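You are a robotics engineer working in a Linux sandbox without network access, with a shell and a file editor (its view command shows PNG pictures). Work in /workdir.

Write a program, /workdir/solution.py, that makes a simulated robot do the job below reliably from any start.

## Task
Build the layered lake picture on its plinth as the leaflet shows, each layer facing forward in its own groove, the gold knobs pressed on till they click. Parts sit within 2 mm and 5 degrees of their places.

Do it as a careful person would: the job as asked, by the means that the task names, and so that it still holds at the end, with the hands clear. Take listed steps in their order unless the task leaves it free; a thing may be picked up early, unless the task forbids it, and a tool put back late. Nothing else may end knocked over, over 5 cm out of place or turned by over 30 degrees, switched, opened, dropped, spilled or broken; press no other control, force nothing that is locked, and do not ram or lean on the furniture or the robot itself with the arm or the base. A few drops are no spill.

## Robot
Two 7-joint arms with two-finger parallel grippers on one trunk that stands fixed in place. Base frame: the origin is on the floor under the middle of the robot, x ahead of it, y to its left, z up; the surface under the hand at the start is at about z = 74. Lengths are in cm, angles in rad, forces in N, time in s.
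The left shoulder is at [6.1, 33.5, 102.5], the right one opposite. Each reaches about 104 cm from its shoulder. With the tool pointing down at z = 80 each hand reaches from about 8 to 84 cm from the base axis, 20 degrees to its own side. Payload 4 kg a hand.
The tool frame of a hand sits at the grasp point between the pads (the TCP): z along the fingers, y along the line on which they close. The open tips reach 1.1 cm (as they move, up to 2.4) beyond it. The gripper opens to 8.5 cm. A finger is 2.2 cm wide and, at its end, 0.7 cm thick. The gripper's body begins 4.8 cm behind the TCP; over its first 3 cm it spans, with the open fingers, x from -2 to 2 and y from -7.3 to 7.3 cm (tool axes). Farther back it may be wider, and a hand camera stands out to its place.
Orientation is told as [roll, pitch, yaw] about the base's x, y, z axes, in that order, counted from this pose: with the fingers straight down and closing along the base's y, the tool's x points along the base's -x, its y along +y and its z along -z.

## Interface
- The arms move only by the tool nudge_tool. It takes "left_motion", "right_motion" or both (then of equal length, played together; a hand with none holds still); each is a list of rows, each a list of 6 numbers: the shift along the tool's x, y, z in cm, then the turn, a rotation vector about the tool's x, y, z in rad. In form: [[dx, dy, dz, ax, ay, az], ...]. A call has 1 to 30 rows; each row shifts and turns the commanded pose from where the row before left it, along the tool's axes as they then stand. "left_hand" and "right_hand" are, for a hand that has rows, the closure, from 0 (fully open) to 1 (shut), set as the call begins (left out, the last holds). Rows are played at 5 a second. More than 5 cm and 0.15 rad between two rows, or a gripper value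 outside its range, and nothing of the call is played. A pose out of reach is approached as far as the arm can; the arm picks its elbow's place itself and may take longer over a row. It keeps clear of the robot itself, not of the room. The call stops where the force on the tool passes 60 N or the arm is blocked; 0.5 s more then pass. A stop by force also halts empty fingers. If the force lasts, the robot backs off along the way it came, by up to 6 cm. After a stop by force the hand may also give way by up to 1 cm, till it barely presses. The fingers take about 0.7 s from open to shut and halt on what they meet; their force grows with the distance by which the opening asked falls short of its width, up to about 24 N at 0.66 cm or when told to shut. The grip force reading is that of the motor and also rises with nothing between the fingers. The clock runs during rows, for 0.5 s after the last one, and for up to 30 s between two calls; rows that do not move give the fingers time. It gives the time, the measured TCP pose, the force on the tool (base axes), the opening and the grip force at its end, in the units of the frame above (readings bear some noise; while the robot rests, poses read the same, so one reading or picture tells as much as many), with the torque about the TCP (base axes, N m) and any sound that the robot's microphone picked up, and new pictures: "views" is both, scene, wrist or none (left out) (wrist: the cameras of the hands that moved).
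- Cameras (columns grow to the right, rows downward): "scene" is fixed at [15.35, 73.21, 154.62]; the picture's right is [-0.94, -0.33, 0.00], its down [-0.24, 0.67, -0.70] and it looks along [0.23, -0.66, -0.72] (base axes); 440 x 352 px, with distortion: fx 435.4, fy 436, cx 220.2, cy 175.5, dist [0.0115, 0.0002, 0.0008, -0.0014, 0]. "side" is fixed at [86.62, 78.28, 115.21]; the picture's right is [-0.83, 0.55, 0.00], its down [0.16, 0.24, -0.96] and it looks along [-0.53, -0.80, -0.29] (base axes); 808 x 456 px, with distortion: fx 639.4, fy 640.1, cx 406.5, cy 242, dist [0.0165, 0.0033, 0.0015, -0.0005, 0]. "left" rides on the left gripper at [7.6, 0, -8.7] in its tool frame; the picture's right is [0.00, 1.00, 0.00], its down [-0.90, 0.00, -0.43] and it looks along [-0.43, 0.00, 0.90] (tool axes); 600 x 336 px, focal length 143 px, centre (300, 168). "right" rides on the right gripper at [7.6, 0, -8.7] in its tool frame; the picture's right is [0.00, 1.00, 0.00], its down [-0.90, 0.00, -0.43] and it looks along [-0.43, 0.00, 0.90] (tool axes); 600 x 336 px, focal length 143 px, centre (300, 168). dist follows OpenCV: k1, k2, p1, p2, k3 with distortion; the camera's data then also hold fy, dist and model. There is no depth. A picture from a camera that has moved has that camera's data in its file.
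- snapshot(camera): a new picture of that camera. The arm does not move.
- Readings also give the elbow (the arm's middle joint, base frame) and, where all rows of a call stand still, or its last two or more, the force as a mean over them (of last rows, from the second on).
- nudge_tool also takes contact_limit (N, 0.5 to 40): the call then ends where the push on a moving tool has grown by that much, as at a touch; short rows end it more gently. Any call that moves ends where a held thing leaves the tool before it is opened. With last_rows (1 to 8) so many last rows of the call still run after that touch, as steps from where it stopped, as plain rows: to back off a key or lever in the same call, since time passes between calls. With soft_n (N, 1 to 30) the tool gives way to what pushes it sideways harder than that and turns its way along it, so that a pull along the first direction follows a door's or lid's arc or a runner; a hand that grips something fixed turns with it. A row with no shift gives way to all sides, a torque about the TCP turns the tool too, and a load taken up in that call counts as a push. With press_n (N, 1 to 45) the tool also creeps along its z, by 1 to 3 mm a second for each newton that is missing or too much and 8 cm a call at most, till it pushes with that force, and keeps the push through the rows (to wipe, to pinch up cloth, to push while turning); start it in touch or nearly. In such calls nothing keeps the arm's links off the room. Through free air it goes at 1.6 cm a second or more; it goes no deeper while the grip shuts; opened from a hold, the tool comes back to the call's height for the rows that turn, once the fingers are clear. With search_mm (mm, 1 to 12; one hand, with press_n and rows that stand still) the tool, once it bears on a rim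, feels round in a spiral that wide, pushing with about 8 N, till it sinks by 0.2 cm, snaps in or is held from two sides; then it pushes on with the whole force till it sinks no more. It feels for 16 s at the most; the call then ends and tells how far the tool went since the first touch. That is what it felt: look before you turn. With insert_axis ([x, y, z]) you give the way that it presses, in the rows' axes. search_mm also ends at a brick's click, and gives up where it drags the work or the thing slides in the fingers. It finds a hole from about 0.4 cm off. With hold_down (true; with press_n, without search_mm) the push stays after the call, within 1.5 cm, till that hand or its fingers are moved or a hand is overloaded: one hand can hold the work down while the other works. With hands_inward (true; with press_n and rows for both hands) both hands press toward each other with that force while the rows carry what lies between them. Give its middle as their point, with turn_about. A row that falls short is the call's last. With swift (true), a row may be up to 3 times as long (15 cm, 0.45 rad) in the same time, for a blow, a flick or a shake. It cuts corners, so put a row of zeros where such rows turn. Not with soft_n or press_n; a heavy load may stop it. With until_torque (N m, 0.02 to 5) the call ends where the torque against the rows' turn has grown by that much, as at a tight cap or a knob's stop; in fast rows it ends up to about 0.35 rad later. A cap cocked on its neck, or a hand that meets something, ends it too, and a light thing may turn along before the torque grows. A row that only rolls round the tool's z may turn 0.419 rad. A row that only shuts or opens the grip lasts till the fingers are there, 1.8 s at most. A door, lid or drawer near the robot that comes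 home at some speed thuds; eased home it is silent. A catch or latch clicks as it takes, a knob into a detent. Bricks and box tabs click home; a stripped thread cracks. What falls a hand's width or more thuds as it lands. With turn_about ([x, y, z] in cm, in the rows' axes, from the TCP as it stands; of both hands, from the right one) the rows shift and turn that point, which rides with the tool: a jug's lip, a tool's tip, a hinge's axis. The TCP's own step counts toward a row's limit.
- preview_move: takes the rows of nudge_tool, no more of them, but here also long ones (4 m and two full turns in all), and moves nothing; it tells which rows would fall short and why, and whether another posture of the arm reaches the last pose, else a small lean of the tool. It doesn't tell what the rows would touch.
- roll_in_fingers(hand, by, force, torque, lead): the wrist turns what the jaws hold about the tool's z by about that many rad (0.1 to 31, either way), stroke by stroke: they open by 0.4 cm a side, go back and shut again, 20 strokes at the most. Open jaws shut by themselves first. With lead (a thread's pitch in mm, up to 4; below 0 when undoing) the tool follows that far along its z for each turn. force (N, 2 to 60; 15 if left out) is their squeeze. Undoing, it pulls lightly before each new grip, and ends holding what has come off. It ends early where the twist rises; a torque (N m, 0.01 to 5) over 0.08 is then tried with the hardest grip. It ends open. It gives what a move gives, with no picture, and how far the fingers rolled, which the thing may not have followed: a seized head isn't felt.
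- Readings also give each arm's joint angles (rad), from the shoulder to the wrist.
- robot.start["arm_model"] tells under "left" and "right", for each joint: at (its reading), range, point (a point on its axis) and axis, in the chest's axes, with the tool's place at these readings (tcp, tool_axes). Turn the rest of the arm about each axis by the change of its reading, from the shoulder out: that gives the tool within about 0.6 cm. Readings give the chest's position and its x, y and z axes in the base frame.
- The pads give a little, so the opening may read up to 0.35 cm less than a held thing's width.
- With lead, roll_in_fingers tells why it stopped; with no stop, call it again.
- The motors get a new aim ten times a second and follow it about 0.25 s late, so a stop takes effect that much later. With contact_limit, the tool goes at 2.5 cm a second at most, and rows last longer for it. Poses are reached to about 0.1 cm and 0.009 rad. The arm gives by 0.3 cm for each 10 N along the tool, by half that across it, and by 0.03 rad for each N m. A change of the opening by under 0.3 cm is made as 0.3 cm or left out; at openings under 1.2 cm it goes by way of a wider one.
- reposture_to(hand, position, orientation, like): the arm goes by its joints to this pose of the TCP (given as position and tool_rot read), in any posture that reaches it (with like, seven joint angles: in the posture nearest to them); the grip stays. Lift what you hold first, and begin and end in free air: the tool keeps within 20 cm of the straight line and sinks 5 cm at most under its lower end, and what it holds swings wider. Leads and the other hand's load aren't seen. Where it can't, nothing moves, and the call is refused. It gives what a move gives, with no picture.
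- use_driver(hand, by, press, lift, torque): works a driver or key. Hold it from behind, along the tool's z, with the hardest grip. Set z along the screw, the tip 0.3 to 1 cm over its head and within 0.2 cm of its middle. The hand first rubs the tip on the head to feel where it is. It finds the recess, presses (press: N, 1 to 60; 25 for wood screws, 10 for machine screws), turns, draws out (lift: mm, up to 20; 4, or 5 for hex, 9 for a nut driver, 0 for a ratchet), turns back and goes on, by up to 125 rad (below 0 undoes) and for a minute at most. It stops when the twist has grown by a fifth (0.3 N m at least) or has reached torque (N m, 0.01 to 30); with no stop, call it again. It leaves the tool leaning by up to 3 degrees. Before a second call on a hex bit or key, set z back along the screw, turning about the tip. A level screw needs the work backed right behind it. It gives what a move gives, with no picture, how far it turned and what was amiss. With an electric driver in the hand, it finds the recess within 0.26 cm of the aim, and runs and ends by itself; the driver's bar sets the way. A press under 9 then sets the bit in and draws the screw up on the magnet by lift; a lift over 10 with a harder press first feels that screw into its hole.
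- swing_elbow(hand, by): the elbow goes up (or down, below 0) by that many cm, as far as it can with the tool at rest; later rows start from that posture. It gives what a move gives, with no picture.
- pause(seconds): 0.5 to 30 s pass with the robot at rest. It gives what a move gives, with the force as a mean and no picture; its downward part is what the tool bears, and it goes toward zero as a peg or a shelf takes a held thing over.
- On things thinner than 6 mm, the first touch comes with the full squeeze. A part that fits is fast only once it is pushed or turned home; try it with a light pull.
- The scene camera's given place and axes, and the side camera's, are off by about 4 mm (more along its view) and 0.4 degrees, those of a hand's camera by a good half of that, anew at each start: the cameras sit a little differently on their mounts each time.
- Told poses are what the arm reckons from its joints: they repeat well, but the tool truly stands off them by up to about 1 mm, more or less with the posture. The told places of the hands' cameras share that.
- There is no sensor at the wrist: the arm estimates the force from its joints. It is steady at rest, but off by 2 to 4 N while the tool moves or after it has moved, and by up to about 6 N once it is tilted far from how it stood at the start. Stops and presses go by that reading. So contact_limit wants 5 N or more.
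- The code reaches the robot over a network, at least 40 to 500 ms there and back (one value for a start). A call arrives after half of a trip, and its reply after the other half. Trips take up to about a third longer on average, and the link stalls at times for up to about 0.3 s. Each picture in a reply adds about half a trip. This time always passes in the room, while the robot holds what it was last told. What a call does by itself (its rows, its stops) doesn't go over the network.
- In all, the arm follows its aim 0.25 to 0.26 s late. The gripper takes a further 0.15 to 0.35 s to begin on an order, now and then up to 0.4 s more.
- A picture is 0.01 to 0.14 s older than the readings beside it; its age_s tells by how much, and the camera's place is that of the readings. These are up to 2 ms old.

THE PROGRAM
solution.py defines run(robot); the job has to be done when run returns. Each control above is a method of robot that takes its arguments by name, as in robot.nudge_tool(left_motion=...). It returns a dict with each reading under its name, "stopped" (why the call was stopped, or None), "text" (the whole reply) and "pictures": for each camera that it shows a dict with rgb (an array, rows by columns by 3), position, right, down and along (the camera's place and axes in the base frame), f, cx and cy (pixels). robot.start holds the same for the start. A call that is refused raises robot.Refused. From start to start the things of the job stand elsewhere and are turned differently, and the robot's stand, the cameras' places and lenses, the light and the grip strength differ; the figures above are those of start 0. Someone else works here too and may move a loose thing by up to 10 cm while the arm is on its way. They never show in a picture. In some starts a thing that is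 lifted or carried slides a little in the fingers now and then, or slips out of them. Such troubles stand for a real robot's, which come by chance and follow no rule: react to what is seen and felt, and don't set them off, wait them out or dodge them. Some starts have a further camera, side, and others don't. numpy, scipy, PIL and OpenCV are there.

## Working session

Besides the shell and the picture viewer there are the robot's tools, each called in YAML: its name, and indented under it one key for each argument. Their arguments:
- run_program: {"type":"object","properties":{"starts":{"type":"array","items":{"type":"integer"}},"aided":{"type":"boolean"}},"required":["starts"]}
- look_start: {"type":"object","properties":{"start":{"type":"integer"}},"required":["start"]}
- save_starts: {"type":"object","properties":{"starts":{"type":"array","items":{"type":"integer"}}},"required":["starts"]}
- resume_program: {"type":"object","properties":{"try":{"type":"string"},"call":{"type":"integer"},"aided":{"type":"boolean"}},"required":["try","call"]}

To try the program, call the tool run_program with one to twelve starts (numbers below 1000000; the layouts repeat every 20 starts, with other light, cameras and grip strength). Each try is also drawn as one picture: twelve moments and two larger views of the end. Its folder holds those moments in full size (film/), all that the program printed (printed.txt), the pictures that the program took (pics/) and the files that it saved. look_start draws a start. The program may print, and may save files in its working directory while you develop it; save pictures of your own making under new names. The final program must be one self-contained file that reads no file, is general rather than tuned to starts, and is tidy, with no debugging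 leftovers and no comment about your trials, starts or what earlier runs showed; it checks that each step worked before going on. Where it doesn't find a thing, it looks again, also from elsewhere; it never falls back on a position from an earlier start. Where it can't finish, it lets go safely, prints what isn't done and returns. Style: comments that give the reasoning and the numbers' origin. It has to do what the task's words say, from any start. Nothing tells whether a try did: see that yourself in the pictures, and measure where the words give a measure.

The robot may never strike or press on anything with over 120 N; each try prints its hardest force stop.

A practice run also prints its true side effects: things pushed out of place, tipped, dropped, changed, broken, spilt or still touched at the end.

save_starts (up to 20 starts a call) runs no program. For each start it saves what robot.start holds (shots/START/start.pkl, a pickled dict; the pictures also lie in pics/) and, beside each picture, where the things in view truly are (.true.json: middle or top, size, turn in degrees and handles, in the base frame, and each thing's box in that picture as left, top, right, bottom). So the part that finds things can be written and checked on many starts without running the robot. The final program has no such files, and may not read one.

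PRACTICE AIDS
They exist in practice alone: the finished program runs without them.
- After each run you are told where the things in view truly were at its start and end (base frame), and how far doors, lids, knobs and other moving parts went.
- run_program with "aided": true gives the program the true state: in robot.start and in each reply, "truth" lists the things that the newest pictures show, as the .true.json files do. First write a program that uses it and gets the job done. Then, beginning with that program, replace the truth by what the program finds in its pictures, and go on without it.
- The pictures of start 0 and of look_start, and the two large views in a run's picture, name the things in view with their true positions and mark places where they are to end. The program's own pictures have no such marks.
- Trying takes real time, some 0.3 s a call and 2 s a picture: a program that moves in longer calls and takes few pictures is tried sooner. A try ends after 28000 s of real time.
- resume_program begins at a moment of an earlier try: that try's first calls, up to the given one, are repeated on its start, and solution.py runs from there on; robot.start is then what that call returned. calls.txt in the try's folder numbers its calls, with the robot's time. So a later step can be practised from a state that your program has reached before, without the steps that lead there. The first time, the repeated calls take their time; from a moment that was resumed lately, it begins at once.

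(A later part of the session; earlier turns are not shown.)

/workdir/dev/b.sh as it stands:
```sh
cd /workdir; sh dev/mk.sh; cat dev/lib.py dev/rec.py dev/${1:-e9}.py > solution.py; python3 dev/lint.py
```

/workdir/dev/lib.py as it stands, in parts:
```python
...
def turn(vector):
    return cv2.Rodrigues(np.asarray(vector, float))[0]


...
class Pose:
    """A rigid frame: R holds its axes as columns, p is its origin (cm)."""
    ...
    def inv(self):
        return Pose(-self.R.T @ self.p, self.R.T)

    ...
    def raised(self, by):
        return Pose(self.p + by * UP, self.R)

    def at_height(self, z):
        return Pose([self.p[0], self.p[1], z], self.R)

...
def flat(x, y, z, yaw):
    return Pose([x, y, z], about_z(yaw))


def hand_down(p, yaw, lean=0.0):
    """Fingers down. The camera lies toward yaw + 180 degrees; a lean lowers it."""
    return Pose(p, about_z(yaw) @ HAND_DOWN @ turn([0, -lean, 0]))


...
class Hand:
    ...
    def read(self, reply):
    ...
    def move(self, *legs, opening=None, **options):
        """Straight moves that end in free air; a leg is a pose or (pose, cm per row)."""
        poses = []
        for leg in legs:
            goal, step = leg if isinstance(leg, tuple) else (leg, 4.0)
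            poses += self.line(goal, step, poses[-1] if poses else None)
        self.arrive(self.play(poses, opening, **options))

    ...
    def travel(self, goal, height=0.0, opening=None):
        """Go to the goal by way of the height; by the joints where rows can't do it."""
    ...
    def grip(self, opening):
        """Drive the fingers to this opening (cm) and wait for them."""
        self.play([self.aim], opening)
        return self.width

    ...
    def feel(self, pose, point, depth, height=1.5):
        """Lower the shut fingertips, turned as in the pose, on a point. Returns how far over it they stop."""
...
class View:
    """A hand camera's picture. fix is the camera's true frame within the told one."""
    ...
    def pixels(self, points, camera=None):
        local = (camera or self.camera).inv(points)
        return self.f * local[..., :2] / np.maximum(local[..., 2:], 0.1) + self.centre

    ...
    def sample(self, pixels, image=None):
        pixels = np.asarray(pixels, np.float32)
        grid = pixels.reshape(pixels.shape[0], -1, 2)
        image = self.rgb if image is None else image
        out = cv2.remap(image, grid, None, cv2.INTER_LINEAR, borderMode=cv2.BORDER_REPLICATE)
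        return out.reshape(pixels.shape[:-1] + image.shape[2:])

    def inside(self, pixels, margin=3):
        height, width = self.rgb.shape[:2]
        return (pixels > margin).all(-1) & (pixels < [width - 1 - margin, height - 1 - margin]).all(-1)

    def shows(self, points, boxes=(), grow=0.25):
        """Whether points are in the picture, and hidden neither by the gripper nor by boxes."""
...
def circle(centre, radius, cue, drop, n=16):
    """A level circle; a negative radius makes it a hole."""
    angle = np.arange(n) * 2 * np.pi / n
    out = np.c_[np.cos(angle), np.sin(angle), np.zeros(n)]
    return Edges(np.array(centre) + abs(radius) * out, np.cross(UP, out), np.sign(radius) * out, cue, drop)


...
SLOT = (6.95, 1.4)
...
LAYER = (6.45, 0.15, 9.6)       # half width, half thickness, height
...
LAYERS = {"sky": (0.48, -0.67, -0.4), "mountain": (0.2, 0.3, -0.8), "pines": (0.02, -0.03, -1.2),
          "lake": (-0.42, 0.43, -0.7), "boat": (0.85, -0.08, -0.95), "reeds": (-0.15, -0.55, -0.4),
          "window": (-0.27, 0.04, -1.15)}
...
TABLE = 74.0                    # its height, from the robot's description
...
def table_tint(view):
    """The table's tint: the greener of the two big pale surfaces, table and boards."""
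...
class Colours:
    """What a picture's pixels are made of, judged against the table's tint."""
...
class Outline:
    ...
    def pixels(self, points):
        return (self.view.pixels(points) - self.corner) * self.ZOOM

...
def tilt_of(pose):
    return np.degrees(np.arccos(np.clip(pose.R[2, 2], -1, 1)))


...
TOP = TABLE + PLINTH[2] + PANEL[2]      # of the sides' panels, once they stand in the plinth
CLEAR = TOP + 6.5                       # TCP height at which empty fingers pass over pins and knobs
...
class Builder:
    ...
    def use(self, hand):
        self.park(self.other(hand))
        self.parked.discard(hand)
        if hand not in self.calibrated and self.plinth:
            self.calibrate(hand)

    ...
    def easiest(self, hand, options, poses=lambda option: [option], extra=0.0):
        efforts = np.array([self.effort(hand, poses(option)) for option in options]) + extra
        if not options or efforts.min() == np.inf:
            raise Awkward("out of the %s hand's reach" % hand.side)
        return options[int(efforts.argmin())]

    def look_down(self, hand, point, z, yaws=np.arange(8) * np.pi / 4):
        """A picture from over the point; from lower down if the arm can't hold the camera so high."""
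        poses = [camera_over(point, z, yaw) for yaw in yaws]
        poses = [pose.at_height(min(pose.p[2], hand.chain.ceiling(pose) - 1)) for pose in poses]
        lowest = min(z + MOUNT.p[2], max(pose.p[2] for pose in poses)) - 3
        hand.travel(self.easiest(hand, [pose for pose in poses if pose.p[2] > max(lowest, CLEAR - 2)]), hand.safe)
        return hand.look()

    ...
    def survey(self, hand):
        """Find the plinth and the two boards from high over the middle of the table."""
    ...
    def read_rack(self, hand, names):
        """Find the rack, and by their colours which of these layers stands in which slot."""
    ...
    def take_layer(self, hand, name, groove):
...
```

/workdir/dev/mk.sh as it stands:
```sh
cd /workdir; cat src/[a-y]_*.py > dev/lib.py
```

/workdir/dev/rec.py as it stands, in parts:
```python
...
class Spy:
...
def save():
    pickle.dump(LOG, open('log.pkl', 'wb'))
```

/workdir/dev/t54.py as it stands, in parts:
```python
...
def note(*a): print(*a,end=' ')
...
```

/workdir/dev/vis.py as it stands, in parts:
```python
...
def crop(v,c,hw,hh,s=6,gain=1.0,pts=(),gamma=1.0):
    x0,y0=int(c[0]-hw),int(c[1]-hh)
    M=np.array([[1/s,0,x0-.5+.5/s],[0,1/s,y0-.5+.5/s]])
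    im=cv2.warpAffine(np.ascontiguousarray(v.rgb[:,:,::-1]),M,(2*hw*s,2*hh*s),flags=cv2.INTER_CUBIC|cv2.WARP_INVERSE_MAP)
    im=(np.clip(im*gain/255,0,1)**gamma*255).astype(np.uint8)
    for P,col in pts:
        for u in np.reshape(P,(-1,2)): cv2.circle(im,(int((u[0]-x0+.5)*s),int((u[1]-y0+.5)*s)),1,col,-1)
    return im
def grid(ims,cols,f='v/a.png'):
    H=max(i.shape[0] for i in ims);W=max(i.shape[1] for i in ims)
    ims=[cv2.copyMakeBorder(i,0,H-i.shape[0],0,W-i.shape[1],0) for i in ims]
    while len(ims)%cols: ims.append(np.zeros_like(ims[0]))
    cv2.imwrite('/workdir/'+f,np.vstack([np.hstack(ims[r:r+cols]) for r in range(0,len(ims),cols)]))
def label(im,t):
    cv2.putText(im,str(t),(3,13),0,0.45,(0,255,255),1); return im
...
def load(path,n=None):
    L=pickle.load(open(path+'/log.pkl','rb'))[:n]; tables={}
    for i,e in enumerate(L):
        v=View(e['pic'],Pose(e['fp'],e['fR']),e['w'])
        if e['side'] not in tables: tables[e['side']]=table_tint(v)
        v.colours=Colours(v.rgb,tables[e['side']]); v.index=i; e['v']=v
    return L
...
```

```bash
cd /workdir; cat > dev/t61.py <<'E'
exec(open('/workdir/dev/vis.py').read())
ims=[]
for s in (0,10,15,8):
    L=load(f'runs/022_start{s}')
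    ks=[i for i,e in enumerate(L) if e['tag'].startswith('look_down<looks')]
    for k in (ks[2],ks[-1]):
        e=L[k]; im=np.ascontiguousarray(np.asarray(e['pic']['rgb'])[:,:,::-1]); ims.append(label(im,f"{s} {k} {e['tag']}"))
    del L
grid(ims,2)
E
python3 dev/t61.py; tail -12 runs/022_start18/notes.txt | cut -c1-200
```

```text
    h.travel(hand_down([spot[0],b.rack_board.p[1]+spot[1],97],h.aim.yaw+rng.uniform(-.6,.6)),h.safe)
    ~~~~~~~~^^^^^^^^^^^^^^^^^^^^^^^^^^^^^^^^^^^^^^^^^^^^^^^^^^^^^^^^^^^^^^^^^^^^^^^^^^^^^^^^^^^^^^^^
  File "solution.py", line 346, in travel
    self.arrive(self.play(way[0], opening))
    ~~~~~~~~~~~^^^^^^^^^^^^^^^^^^^^^^^^^^^^
  File "solution.py", line 255, in arrive
    self.check(stopped)
    ~~~~~~~~~~^^^^^^^^^
  File "solution.py", line 249, in check
    raise Lost("the part slipped out of the %s hand" % self.side)
<run_path>.Lost: the part slipped out of the left hand
```

View /workdir/v/a.png

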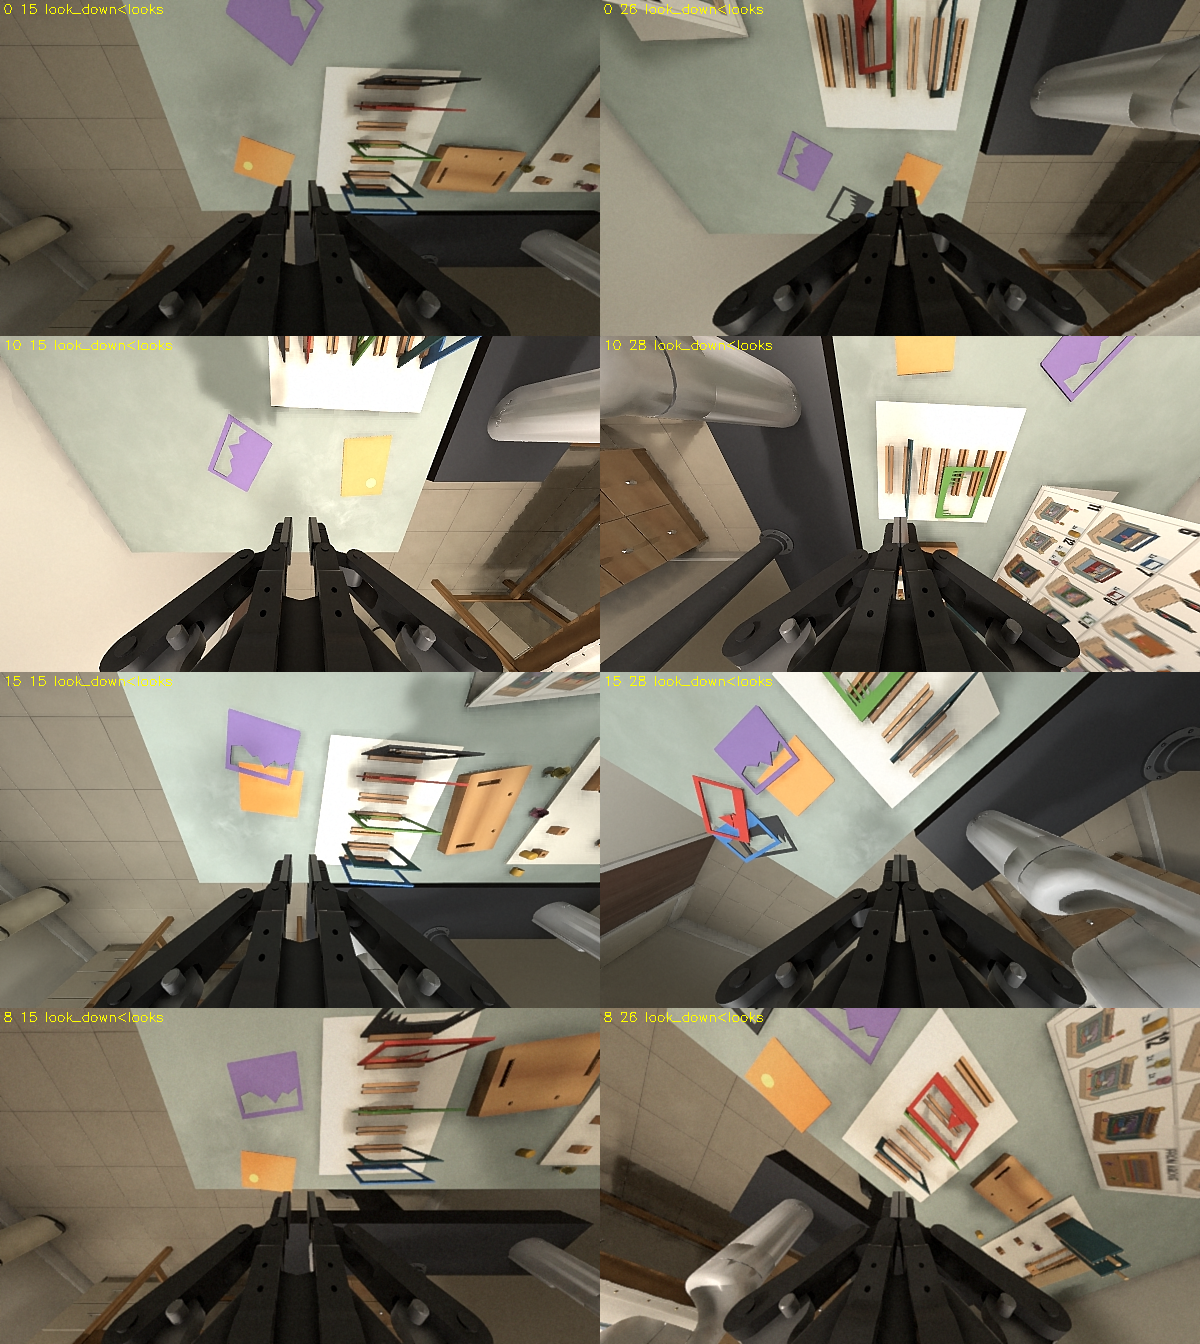

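```bash
cd /workdir; grep "left the tool" runs/022_start18/notes.txt | cut -c1-170; cat > dev/e14.py <<'E'

def run(robot):
    robot=Spy(robot); b=Builder(robot); rng=np.random.default_rng()
    def tr(name):
        return [t for t in robot.truth if t['name'].startswith(name)]
    try:
        b.use(b.right); b.survey(b.right); h=b.left; b.use(h); b.read_rack(h,list(LAYERS))
        groove=Pose([0,SLOT[1],0])
        for name,spot in (('window',(42,26)),('lake',(58,26))):
            held=b.take_layer(h,name,groove); h.safe=CLEAR+8.5; h.move((h.aim.raised(1.6),0.8))
            h.travel(hand_down([spot[0],b.rack_board.p[1]+spot[1],85],h.aim.yaw,0)*Pose(R=turn([0.35,0,0])),h.safe)
            h.grip(4); h.origin=None; h.safe=CLEAR; h.move(h.aim.raised(5))
            p=h.aim.p.copy(); b.look_down(h,p[:2],TOP+14); t=tr(name); print('table',t and (t[0]['name'],t[0]['centre'],t[0]['yaw'],t[0]['tilt']),robot.n)
            if t and t[0]['tilt']>80:
                P=flat(*t[0]['centre'],np.radians(t[0]['yaw'])); out=[]
                b.look_down(h,P.p[:2],TOP+8)
                for y in (1.5,-1.5,4.4,7):
                    tool=b.easiest(h,[hand_down(P.p,P.yaw+a) for a in (0,np.pi)])
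                    h.travel(tool.at_height(82),82)
                    out.append(h.feel(tool,np.r_[P([0,y,0])[:2],74],0.3,1.2)); h.move(h.aim.raised(3))
                print('touch',np.array(out))
    except Exception:
        note(traceback.format_exc()[-900:]); print('CRASH')
    finally: save()
E
sh dev/b.sh e14
```

```text
   #76 t150 nudge l {} [ 53.66  34.66 101.17] F [1.  0.3 0. ] w 0.0 heard: thud | stopped in row 11 (left hand): the held thing left the tool 
never used: ['TRUTH', 'build', 'os', 'run']
unused in run {'held', 'rng'}
```

run_program:
  starts: [10]
  aided: true

```text
start 10: the program ran to its end; ended at 55 s after 29 calls; force stops 0; side effects: none; picture: runs/023_start10/film.png
truly, at the start (base frame, cm): picture plinth middle [35.7, -5.6, 75.2], turned 179.0 degrees; grooved frame side middle [46.5, -21.2, 81.5], turned -90.0 degrees; grooved frame side middle [46.5, -28.2, 81.5], turned -90.0 degrees; window mount middle [30.4, 19.9, 79.6], turned -92.0 degrees; reeds layer middle [38.0, 19.6, 79.6], turned -92.0 degrees; boat layer middle [45.6, 19.3, 79.6], turned -92.0 degrees; lake layer middle [26.6, 20.1, 79.6], turned -92.0 degrees; pines layer middle [49.4, 19.1, 79.6], turned -92.0 degrees; mountain layer middle [34.2, 19.8, 79.6], turned -92.0 degrees; sky layer middle [41.8, 19.5, 79.6], turned -92.0 degrees; open top plate middle [39.0, -36.3, 75.9], turned 0.0 degrees; pegged paper rose middle [36.7, -18.5, 75.6], turned -39.0 degrees; pegged paper rose middle [29.5, -22.9, 76.1], turned -134.0 degrees; gold knob middle [26.9, -31.1, 75.8], turned -34.0 degrees; gold knob middle [40.5, -16.1, 75.8], turned 152.0 degrees; lake picture leaflet middle [69.6, -5.3, 87.3], turned -95.0 degrees
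truly, at the end (base frame, cm): picture plinth middle [35.7, -5.6, 75.2], turned 179.0 degrees; grooved frame side middle [46.5, -21.2, 81.5], turned -90.0 degrees; grooved frame side middle [46.5, -28.2, 81.5], turned -90.0 degrees; window mount middle [44.3, 45.4, 74.1], turned 87.0 degrees; reeds layer middle [38.0, 19.6, 79.6], turned -92.0 degrees; boat layer middle [45.6, 19.3, 79.6], turned -92.0 degrees; lake layer middle [26.6, 20.1, 79.6], turned -92.0 degrees; pines layer middle [49.4, 19.1, 79.6], turned -92.0 degrees; mountain layer middle [34.2, 19.8, 79.6], turned -92.0 degrees; sky layer middle [41.8, 19.5, 79.6], turned -92.0 degrees; open top plate middle [39.0, -36.3, 75.9], turned 0.0 degrees; pegged paper rose middle [36.7, -18.5, 75.6], turned -39.0 degrees; pegged paper rose middle [29.5, -22.9, 76.1], turned -134.0 degrees; gold knob middle [26.9, -31.1, 75.8], turned -34.0 degrees; gold knob middle [40.5, -16.1, 75.8], turned 152.0 degrees; picture layer board middle [38.0, 19.6, 75.0], turned -92.0 degrees
table ('window mount', [44.3, 45.4, 74.1], 87.0, 90) 29
CRASH
```

```bash
cd /workdir; sed -i 's/b.look_down(h,P.p\[:2\],TOP+8)/b.look_down(h,P.p[:2],TOP+15)/' dev/e14.py; sh dev/b.sh e14; tail -3 runs/023_start10/notes.txt
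```

```text
never used: ['TRUTH', 'build', 'os', 'run']
unused in run {'rng', 'held'}
    raise Awkward("out of the %s hand's reach" % hand.side)
<run_path>.Awkward: out of the left hand's reach
```

run_program:
  starts: [10]
  aided: true

```text
start 10: the program ran to its end; ended at 142 s after 86 calls; force stops 0; side effects: none; picture: runs/024_start10/film.png
truly, at the start (base frame, cm): picture plinth middle [35.7, -5.6, 75.2], turned 179.0 degrees; grooved frame side middle [46.5, -21.2, 81.5], turned -90.0 degrees; grooved frame side middle [46.5, -28.2, 81.5], turned -90.0 degrees; window mount middle [30.4, 19.9, 79.6], turned -92.0 degrees; reeds layer middle [38.0, 19.6, 79.6], turned -92.0 degrees; boat layer middle [45.6, 19.3, 79.6], turned -92.0 degrees; lake layer middle [26.6, 20.1, 79.6], turned -92.0 degrees; pines layer middle [49.4, 19.1, 79.6], turned -92.0 degrees; mountain layer middle [34.2, 19.8, 79.6], turned -92.0 degrees; sky layer middle [41.8, 19.5, 79.6], turned -92.0 degrees; open top plate middle [39.0, -36.3, 75.9], turned 0.0 degrees; pegged paper rose middle [36.7, -18.5, 75.6], turned -39.0 degrees; pegged paper rose middle [29.5, -22.9, 76.1], turned -134.0 degrees; gold knob middle [26.9, -31.1, 75.8], turned -34.0 degrees; gold knob middle [40.5, -16.1, 75.8], turned 152.0 degrees; lake picture leaflet middle [69.6, -5.3, 87.3], turned -95.0 degrees
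truly, at the end (base frame, cm): picture plinth middle [35.7, -5.6, 75.2], turned 179.0 degrees; grooved frame side middle [46.5, -21.2, 81.5], turned -90.0 degrees; grooved frame side middle [46.5, -28.2, 81.5], turned -90.0 degrees; window mount middle [49.3, 40.7, 74.1], turned 83.0 degrees; reeds layer middle [38.0, 19.6, 79.6], turned -92.0 degrees; boat layer middle [45.6, 19.3, 79.6], turned -92.0 degrees; lake layer middle [55.6, 45.7, 74.4], turned 88.0 degrees; pines layer middle [49.4, 19.1, 79.6], turned -92.0 degrees; mountain layer middle [34.2, 19.8, 79.6], turned -92.0 degrees; sky layer middle [41.8, 19.5, 79.6], turned -92.0 degrees; open top plate middle [39.0, -36.3, 75.9], turned 0.0 degrees; pegged paper rose middle [36.7, -18.5, 75.6], turned -39.0 degrees; pegged paper rose middle [29.5, -22.9, 76.1], turned -134.0 degrees; gold knob middle [26.9, -31.1, 75.8], turned -34.0 degrees; gold knob middle [40.5, -16.1, 75.8], turned 152.0 degrees; picture layer board middle [38.0, 19.6, 75.0], turned -92.0 degrees
table ('window mount', [44.4, 45.4, 74.1], 87.0, 90) 29
touch [-0.01  0.29  0.01  0.  ]
table ('lake layer', [55.6, 45.7, 74.4], 88.0, 88) 64
touch [0.29 0.42 0.57 0.27]
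```

```bash
cd /workdir; cat > dev/t61.py <<'E'
exec(open('/workdir/dev/vis.py').read())
ims=[]
L=load(f'runs/024_start10')
for k,e in enumerate(L):
    if e['tag'].startswith('look_down<run'):
        v=e['v']; t=[t for t in e['truth'] if t['tilt']>80 and t['size'][0]==12.9]; print(k,e['n'],[(x['name'],x['centre'],x['yaw']) for x in t])
        ims.append(label(crop(v,v.pixels(np.array(t[0]['centre'])),100,70,3),k))
grid(ims,2)
E
python3 dev/t61.py; sed -n 28,50p runs/024_start10/calls.txt | cut -c1-200; grep -n "#" runs/024_start10/notes.txt | cut -c1-150 | tail -12
```

```text
8 29 [('window mount', [44.4, 45.4, 74.1], 87.0)]
9 31 [('window mount', [44.4, 45.4, 74.1], 87.0)]
12 64 [('window mount', [49.3, 40.7, 74.1], 83.0), ('lake layer', [55.6, 45.7, 74.4], 88.0)]
13 66 [('window mount', [49.3, 40.7, 74.1], 83.0), ('lake layer', [55.6, 45.7, 74.4], 88.0)]
28 55.3 s nudge_tool
29 55.4 s snapshot
30 56.7 s nudge_tool
31 56.8 s snapshot
32 58.2 s nudge_tool
33 59.2 s nudge_tool
34 60.0 s nudge_tool
35 63.8 s nudge_tool
36 64.6 s nudge_tool
37 65.6 s nudge_tool
38 66.8 s nudge_tool
39 67.6 s nudge_tool
40 70.8 s nudge_tool
41 71.6 s nudge_tool
42 72.6 s nudge_tool
43 73.6 s nudge_tool
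44 74.4 s nudge_tool
45 78.0 s nudge_tool
46 78.8 s nudge_tool
47 80.0 s nudge_tool
48 81.2 s nudge_tool
49 82.0 s nudge_tool
50 85.7 s nudge_tool
2:   #1 t2 swing l {'hand': 'left', 'by': 30} [ 44.82  30.64 108.39] F [-1.4 -0.5 -0.4] w 8.53 left hand out of reach, approached as far as the arm ca
5:   #10 t25 swing l {'hand': 'left', 'by': 30} [30.83 -0.1  92.95] F [ 0.  -0.7 -0.4] w 8.53 left hand out of reach, approached as far as the arm can
12:   #35 t64 nudge l {'contact_limit': 5} [43.04 45.5  76.41] F [ 0.7 -0.1  1.6] w 0.0 stopped in row 16 (left hand): the force on the tool changed b
13:   #40 t71 nudge l {'contact_limit': 5} [45.97 45.35 76.71] F [-0.3 -0.5  0.9] w 0.0 stopped in row 13 (left hand): the force on the tool changed b
14:   #45 t78 nudge l {'contact_limit': 5} [40.09 45.58 76.43] F [ 0.1 -0.7  0.1] w 0.0 stopped in row 15 (left hand): the force on the tool changed b
15:   #50 t86 nudge l {'contact_limit': 5} [37.47 45.76 76.42] F [ 0.2 -0.8  0.5] w 0.0 stopped in row 15 (left hand): the force on the tool changed b
19:   #70 t122 nudge l {'contact_limit': 5} [54.19 45.69 76.73] F [ 0.  -0.3  1.3] w 0.0 stopped in row 13 (left hand): the force on the tool changed 
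20:   #75 t128 nudge l {'contact_limit': 5} [57.19 45.6  76.86] F [-0.6 -0.4  1.3] w 0.0 stopped in row 12 (left hand): the force on the tool changed 
21:   #80 t134 nudge l {'contact_limit': 5} [51.34 45.86 77.01] F [-0.8  0.7  1. ] w 0.0 stopped in row 9 (left hand): the force on the tool changed b
22:   #85 t142 nudge l {'contact_limit': 5} [48.71 45.93 76.71] F [-0.3 -0.6  1.1] w 0.0 stopped in row 13 (left hand): the force on the tool changed 
```

View /workdir/v/a.png

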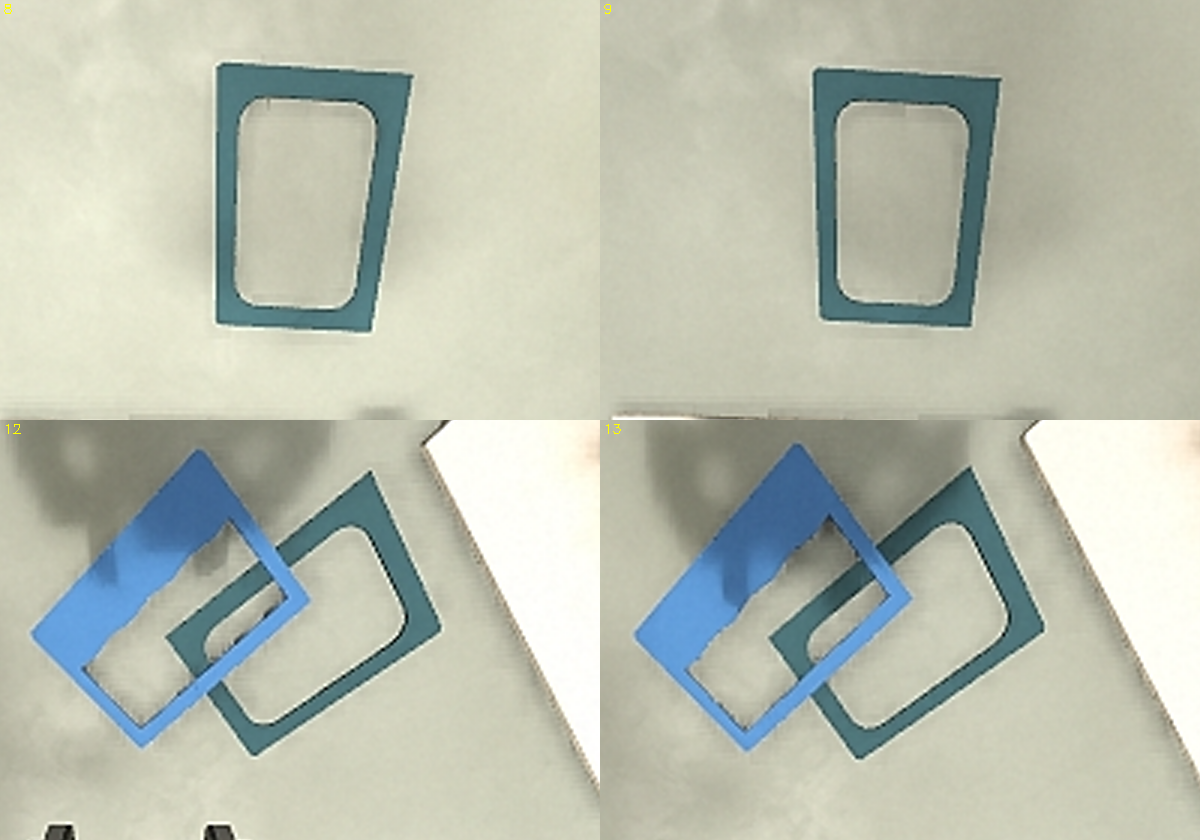

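```bash
cd /workdir; cat > dev/t62.py <<'E'
exec(open('/workdir/dev/vis.py').read())
from collections import defaultdict
S=defaultdict(list); D={}
for s in (0,1,2,4,6,7,8,10,13,15,18,30):
    L=load(f'runs/022_start{s}')
    for e in L:
        if not e['tag'].startswith('look_down'): continue
        v=e['v']
        for t in e['truth']:
            if t['size'][0]==12.9 and t['centre'][2]>74 and (t['tilt']>=88 or t['tilt']==0):
                P=flat(*t['centre'],np.radians(t['yaw']))
                if t['tilt']: pts=P([[x,y,0.15] for x in np.arange(-5,5.1,1) for y in (-4.3,4.3)])
                else:
                    eye=P.inv(v.camera.p)
                    if abs(eye[1])<0.4*eye[2]: continue
                    pts=P([[x,np.sign(eye[1])*.15,4.3] for x in np.arange(-5,5.1,1)])
                ok=v.shows(pts)
                if ok.mean()>0.9 and np.linalg.norm(v.camera.p-P.p)<42:
                    S[t['name'].split()[0],bool(t['tilt'])].append(np.median(v.sample(v.pixels(pts),v.colours.tint),0))
            if t['name']=='picture plinth':
                P=flat(*t['centre'][:2],76.4,np.radians(t['yaw'])); pts=P([[x,y,0] for x in range(-5,6) for y in (-1,0,1)])
                if v.shows(pts).all(): S['wood',True].append(np.median(v.sample(v.pixels(pts),v.colours.tint),0))
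    ks=[i for i,e in enumerate(L) if e['tag'].startswith('look_down<looks')]
    del L
for k in sorted(S):
    a=np.array(S[k]); hue=np.degrees(np.arctan2(a[:,1]+.02,a[:,0]-.06)); st=np.hypot(a[:,0]-.06,a[:,1]+.02)
    print(k,len(a),'tint',np.percentile(a,[5,50,95],axis=0).T.round(2).tolist(),'hue',np.percentile(hue,[5,50,95]).round(),'st',np.percentile(st,[5,50,95]))
E
python3 dev/t62.py
```

```text
('boat', False) 22 tint [[0.96, 1.12, 1.36], [-0.38, -0.24, -0.12], [-1.7, -1.31, -0.92]] hue [-19. -11.  -5.] st [0.93 1.1  1.35]
('lake', False) 24 tint [[-0.6, -0.47, -0.31], [0.31, 0.41, 0.47], [-1.27, -1.01, -0.79]] hue [137. 141. 147.] st [0.49 0.69 0.8 ]
('mountain', False) 7 tint [[0.23, 0.28, 0.38], [0.39, 0.42, 0.46], [-1.18, -0.97, -0.61]] hue [52. 64. 68.] st [0.48 0.52 0.53]
('mountain', True) 16 tint [[0.21, 0.23, 0.24], [0.39, 0.42, 0.42], [-0.27, -0.12, 0.04]] hue [67. 69. 70.] st [0.44 0.47 0.48]
('pines', False) 21 tint [[-0.0, 0.05, 0.1], [-0.09, 0.0, 0.06], [-1.52, -1.36, -1.17]] hue [-146.   79.  157.] st [0.03 0.05 0.09]
('reeds', False) 11 tint [[-0.34, -0.29, -0.19], [-0.9, -0.76, -0.56], [-0.73, -0.65, -0.62]] hue [-122. -114. -111.] st [0.61 0.81 0.96]
('reeds', True) 6 tint [[-0.32, -0.31, -0.25], [-0.58, -0.56, -0.48], [0.06, 0.12, 0.18]] hue [-125. -124. -124.] st [0.55 0.65 0.68]
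('sky', False) 2 tint [[0.52, 0.53, 0.54], [-0.82, -0.81, -0.8], [-0.69, -0.66, -0.63]] hue [-59. -59. -59.] st [0.9  0.92 0.94]
('sky', True) 35 tint [[0.09, 0.29, 0.41], [-0.48, -0.4, -0.33], [0.06, 0.28, 0.41]] hue [-84. -60. -52.] st [0.32 0.44 0.56]
('window', False) 23 tint [[-0.45, -0.33, -0.22], [-0.0, 0.05, 0.12], [-1.48, -1.14, -0.97]] hue [156. 170. 176.] st [0.31 0.41 0.52]
('wood', True) 47 tint [[0.28, 0.34, 0.36], [-0.36, -0.33, -0.18], [-0.33, -0.04, 0.22]] hue [-50. -47. -35.] st [0.28 0.41 0.45]
```

```bash
cd /workdir; cat > dev/t63.py <<'E'
exec(open('/workdir/dev/vis.py').read())
best={}
for run in ['022_start%d'%s for s in (0,1,2,4,6,8,10,13,15)]+['024_start10','021_start200']:
    L=load(f'runs/{run}') if run[2]!='1' else None
    if L is None:
        L=pickle.load(open(f'runs/{run}/log.pkl','rb'))[55:58]
        for e in L: e['v']=View(e['pic'],Pose(e['fp'],e['fR']),e['w']); e['v'].colours=Colours(e['v'].rgb,table_tint(e['v']))
    for e in L:
        v=e['v']
        for t in e['truth']:
            if t['size'][0]==12.9 and t['centre'][2]>74 and t['tilt']>=88:
                P=flat(*t['centre'],np.radians(t['yaw'])); c=P([[x,y,.15] for x in(-6.5,6.5) for y in (-4.8,4.8)])
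                if v.shows(c).all():
                    a=cv2.contourArea(cv2.convexHull(v.pixels(c).astype(np.float32)))*(1 if t['centre'][2]<74.2 or t['centre'][2]>75 else 0.3)
                    if a>best.get(t['name'],(0,))[0]:
                        g=np.stack(np.meshgrid(np.arange(-7.5,7.5,.04),np.arange(6,-6,-.04)),-1); g=np.concatenate([g,np.full(g.shape[:2]+(1,),.15)],-1)
                        px=v.pixels(P(g)); im=v.sample(px)[:,:,::-1].astype(np.uint8).copy()
                        best[t['name']]=(a,im,run,np.median(v.sample(v.pixels(P([[x,y,.15] for x in range(-5,6) for y in(-4.3,4.3)])),v.colours.tint),0))
    del L
ims=[]
for n,(a,im,run,t) in best.items():
    for x in range(-7,8):
        for y in range(-5,6): cv2.circle(im,(int((x+7.5)/.04),int((6-y-.2)/.04)),1,(0,0,0),-1)
    ims.append(label(im,n)); print(n,int(a),run,t)
grid(ims,4)
E
python3 dev/t63.py
```

```text
sky layer 4183 022_start4 [ 0.21 -0.29  0.32]
mountain layer 4548 022_start0 [0.23 0.42 0.04]
lake layer 2230 022_start0 [-0.36  0.41  0.21]
pines layer 3023 022_start0 [ 0.02  0.04 -0.51]
reeds layer 4346 022_start15 [-0.32 -0.58  0.11]
boat layer 6513 021_start200 [ 1.01 -0.08 -0.96]
window mount 5194 024_start10 [-0.36  0.15 -0.24]
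```

View /workdir/v/a.png

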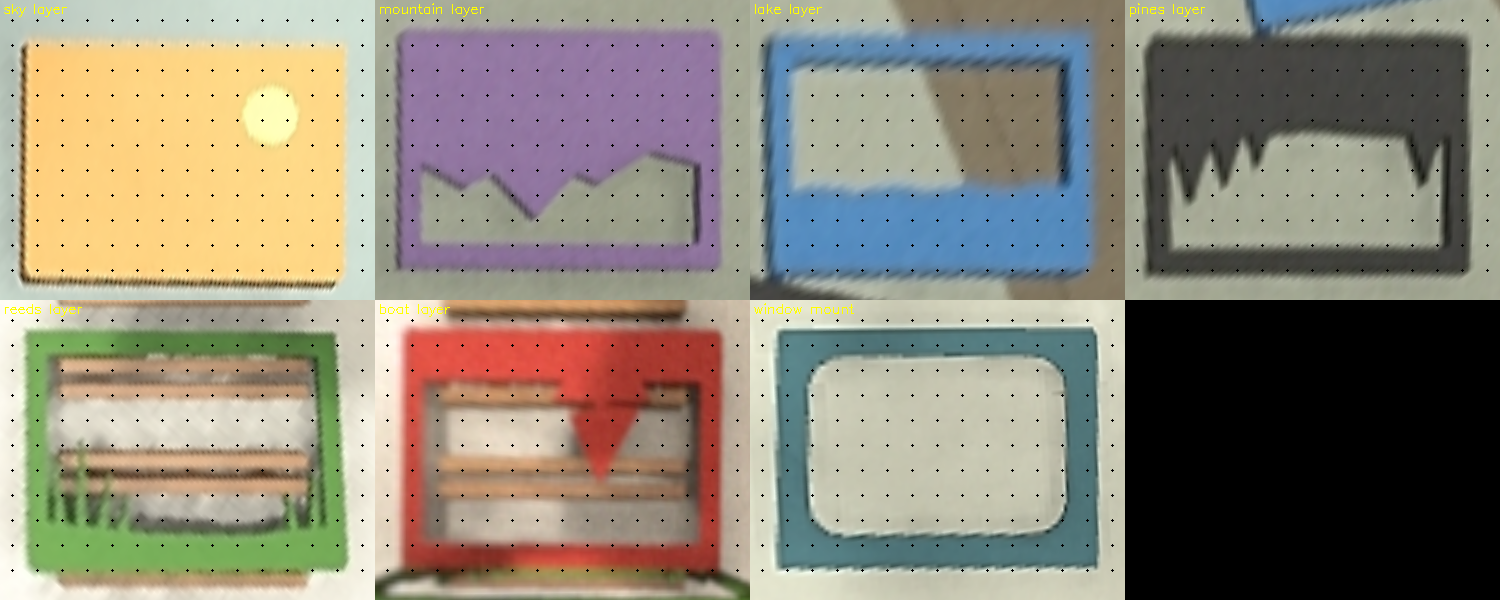

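```bash
cd /workdir; cat > dev/t64.py <<'E'
exec(open('/workdir/dev/vis.py').read())
# keep only what is needed: the last four looks of each drop run, and the table looks
out={}
for s in (0,1,2,4,6,7,8,10,13,15,18,30):
    L=pickle.load(open(f'runs/022_start{s}/log.pkl','rb'))
    first=[e for e in L if e['side']=='left'][0]; table=table_tint(View(first['pic'],Pose(),first['w']))
    ks=[i for i,e in enumerate(L) if e['tag'].startswith('look_down<looks')]
    if s!=18:
        st=pickle.load(open(f'runs/022_start{s}/state.pkl','rb'))
        out[f'{s}']=(st['name'],[L[k] for k in ks if L[k]['n']>st['n']],table,st)
    out[f'{s}sky']=('sky',[L[k] for k in ks[:2]],table,None)
    if len(ks)>6: out[f'{s}mt']=('mountain',[L[k] for k in ks[2:4]],table,None)
    del L
pickle.dump(out,open('dev/drops.pkl','wb'))
E
python3 dev/t64.py; cat > dev/fall.py <<'E'
HUES = {"sky": (-90, -53), "mountain": (45, 90), "pines": None, "lake": (120, 153), "boat": (-25, 5), "reeds": (-140, -100), "window": (153, 195)}
BAND = {"sky": 9.6, "mountain": 4.8, "pines": 3.9, "lake": 3.4, "boat": 2.0, "reeds": 1.7, "window": 1.1}
def layer_mask(colours, name):
    if HUES[name]:
        low, high = HUES[name]
        return ((colours.hue - low) % 360 < high - low) & (colours.strength > 0.27)
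    lit = ndimage.grey_closing(colours.light, 35)
    return (colours.strength < 0.15) & (colours.light < np.minimum(lit - 0.35, -0.3))

def rectangle(x, low, high, n=6):
    corners = np.array([[-x, 0, low], [x, 0, low], [x, 0, high], [-x, 0, high]])
    return np.concatenate([np.linspace(a, b, n, endpoint=False) for a, b in zip(corners, np.roll(corners, -1, 0))])

def layer_points(name):
    w, _, h = LAYER
    xs = np.linspace(-4, 4, 5)
    inner = np.r_[rectangle(w - 0.4, 0.4, h - 0.4), [[x, 0, BAND[name] - 0.5] for x in xs]]
    outer = np.r_[rectangle(w + 0.4, -0.4, h + 0.4), [[x, 0, h - 1.6] for x in xs if name != "sky"] or np.zeros((0,3))]
    return inner, outer

def search_pose(views, masks, inner, outer, centre, rng=np.random.default_rng(0)):
    middle = (inner.min(0) + inner.max(0)) / 2
    points = np.float32(np.r_[inner, outer] - middle)
    maps = []
    for view, mask in zip(views, masks):
        # signed distance to the colour, px
        maps.append(np.float32(ndimage.distance_transform_edt(~mask) - ndimage.distance_transform_edt(mask)))
    def cost(p, R, cap):
        world = np.einsum("nij,kj->nki", np.float32(R), points) + np.float32(p)[:, None]
        total = np.maximum(TABLE - 0.6 - world[..., 2].min(1), 0)
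        for view, away in zip(views, maps):
            px = view.pixels(world)
            d = view.sample(px, away) * (np.linalg.norm(p - view.camera.p, axis=1) / view.f)[:, None]
            c = np.c_[np.clip(d[:, :len(inner)] + 0.2, 0, cap) / cap, np.clip(0.2 - d[:, len(inner):], 0, 0.4) / 0.4 * 0.6]
            total = total + np.where(view.inside(px), c, 0.35).mean(1) / len(views)
        return total
    n = 12000
    p = np.r_[centre[:2], 0] + rng.uniform([-18, -18, TABLE], [18, 18, TOP], (n, 3))
    R = Rotation.random(n, rng).as_matrix()
    for size in 3 * 0.78 ** np.arange(16):
        c = cost(p, R, max(2 * size, 0.6))
        best = np.argsort(c)[:150]
        p, R = np.repeat(p[best], 20, 0), np.repeat(R[best], 20, 0)
        step = rng.normal(size=(len(p), 6)) * size * rng.uniform(0, 1, (len(p), 1)); step[::20] = 0
        p = p + step[:, :3]
        R = R @ Rotation.from_rotvec(step[:, 3:] / 5).as_matrix()
        flip = rng.random(len(p)) < 0.1; flip[::20] = False
        R[flip] = R[flip] @ np.diag([1, -1, -1])
    return Pose(p[0] - R[0] @ middle, R[0]), c.min()
E
cat > dev/t65.py <<'E'
exec(open('/workdir/dev/vis.py').read()); exec(open('/workdir/dev/fall.py').read())
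D=pickle.load(open('dev/drops.pkl','rb')); ims=[]
for key in sys.argv[1:] or D:
    name,E,table,st=D[key]; views=[]
    for e in E:
        v=View(e['pic'],Pose(e['fp'],e['fR']),e['w']); v.colours=Colours(v.rgb,table); views.append(v)
    t=[t for e in E for t in e['truth'] if t['name'].startswith(name)]
    if not t or t[0]['centre'][2]<70: continue
    t=t[0]; t0=time.time()
    masks=[layer_mask(v.colours,name) for v in views]
    pose,c=search_pose(views,masks,*layer_points(name),np.mean([v.camera.p for v in views],0))
    mid=pose([0,0,4.8])
    print(key,name,len(views),'%.1fs cost %.2f'%(time.time()-t0,c),'err',mid-t['centre'],'tilt %.0f/%d'%(tilt_of(pose),t['tilt']),'yaw %.0f'%((np.degrees(pose.yaw)-t['yaw']+90)%180-90))
    if st:
        for v,m in list(zip(views,masks))[:4]:
            v.rgb=v.rgb.copy(); v.rgb[m]=v.rgb[m]*0.5+[127,0,127]
            ims.append(label(crop(v,v.pixels(mid),60,45,3,pts=[(v.pixels(pose(rectangle(6.45,0,9.6,12))),(0,255,0))]),key))
grid(ims[:24],4)
E
python3 dev/t65.py
```

```text
0 boat 4 2.2s cost 0.05 err [ 0.08  0.03 -0.16] tilt 42/41 yaw 1
0sky sky 2 1.2s cost 0.01 err [-0.01 -0.04 -0.04] tilt 94/90 yaw -0
0mt mountain 2 1.2s cost 0.08 err [-0.1   0.12 -0.44] tilt 90/90 yaw 0
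1 lake 4 2.1s cost 0.19 err [ 0.12 -0.05  0.26] tilt 8/8 yaw 0
1mt mountain 2 1.0s cost 0.05 err [ 0.05 -0.01  0.06] tilt 0/0 yaw 1
2 lake 4 1.5s cost 0.12 err [-0.05 -0.13  0.06] tilt 0/0 yaw 1
2sky sky 2 0.9s cost 0.01 err [ 0.01  0.01 -0.29] tilt 89/90 yaw 1
2mt mountain 2 1.2s cost 0.03 err [-0.11 -0.23 -0.09] tilt 1/0 yaw 0
4 pines 4 1.8s cost 0.33 err [-17.07   4.86   1.03] tilt 91/18 yaw -89
4sky sky 2 0.9s cost 0.00 err [-0.08  0.07 -0.28] tilt 90/90 yaw -0
4mt mountain 2 1.2s cost 0.00 err [-0.01  0.01 -0.24] tilt 89/90 yaw 0
6 boat 4 2.2s cost 0.03 err [-0.07  0.2  -0.08] tilt 46/45 yaw -1
6sky sky 2 1.2s cost 0.19 err [ 1.53 -1.3   4.95] tilt 89/0 yaw 85
6mt mountain 2 1.1s cost 0.13 err [-0.22  0.21 -0.01] tilt 1/0 yaw -0
7 pines 4 1.9s cost 0.30 err [-17.26   3.29   0.19] tilt 91/23 yaw -87
7sky sky 2 0.8s cost 0.07 err [-0.06  0.21 -0.18] tilt 91/90 yaw 0
7mt mountain 2 0.9s cost 0.00 err [-0.03  0.29 -0.25] tilt 88/88 yaw 1
8 boat 4 1.7s cost 0.02 err [ 0.02  0.16 -0.23] tilt 61/58 yaw -0
8sky sky 2 1.0s cost 0.08 err [-0.11 -0.03  0.72] tilt 98/90 yaw 1
8mt mountain 2 1.0s cost 0.00 err [-0.    0.11 -0.08] tilt 95/90 yaw -0
10 reeds 4 1.6s cost 0.03 err [-0.16 -0.11 -0.32] tilt 90/94 yaw 1
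10sky sky 2 0.9s cost 0.34 err [  5.12 -21.56   6.34] tilt 104/90 yaw 31
10mt mountain 2 1.2s cost 0.00 err [-0.08 -0.03 -0.15] tilt 92/90 yaw 0
13 boat 4 2.3s cost 0.04 err [ 0.05  0.09 -0.28] tilt 59/58 yaw 1
13sky sky 2 1.2s cost 0.08 err [ 0.02 -0.1  -0.58] tilt 89/90 yaw -0
13mt mountain 2 1.4s cost 0.01 err [-0.11  0.1  -0.33] tilt 88/88 yaw -0
15 reeds 4 2.2s cost 0.05 err [-0.04  0.16 -0.08] tilt 96/97 yaw -1
15sky sky 2 1.2s cost 0.00 err [-0.04 -0.05 -0.09] tilt 92/90 yaw 0
15mt mountain 2 1.3s cost 0.01 err [ 0.08  0.13 -0.21] tilt 90/88 yaw -0
18sky sky 2 1.2s cost 0.10 err [-0.13  0.09 -0.48] tilt 90/90 yaw 1
30 mountain 4 2.3s cost 0.15 err [-0.07  0.05  0.05] tilt 19/18 yaw 1
30sky sky 2 1.2s cost 0.00 err [-0.16  0.14 -0.12] tilt 87/90 yaw 0
```

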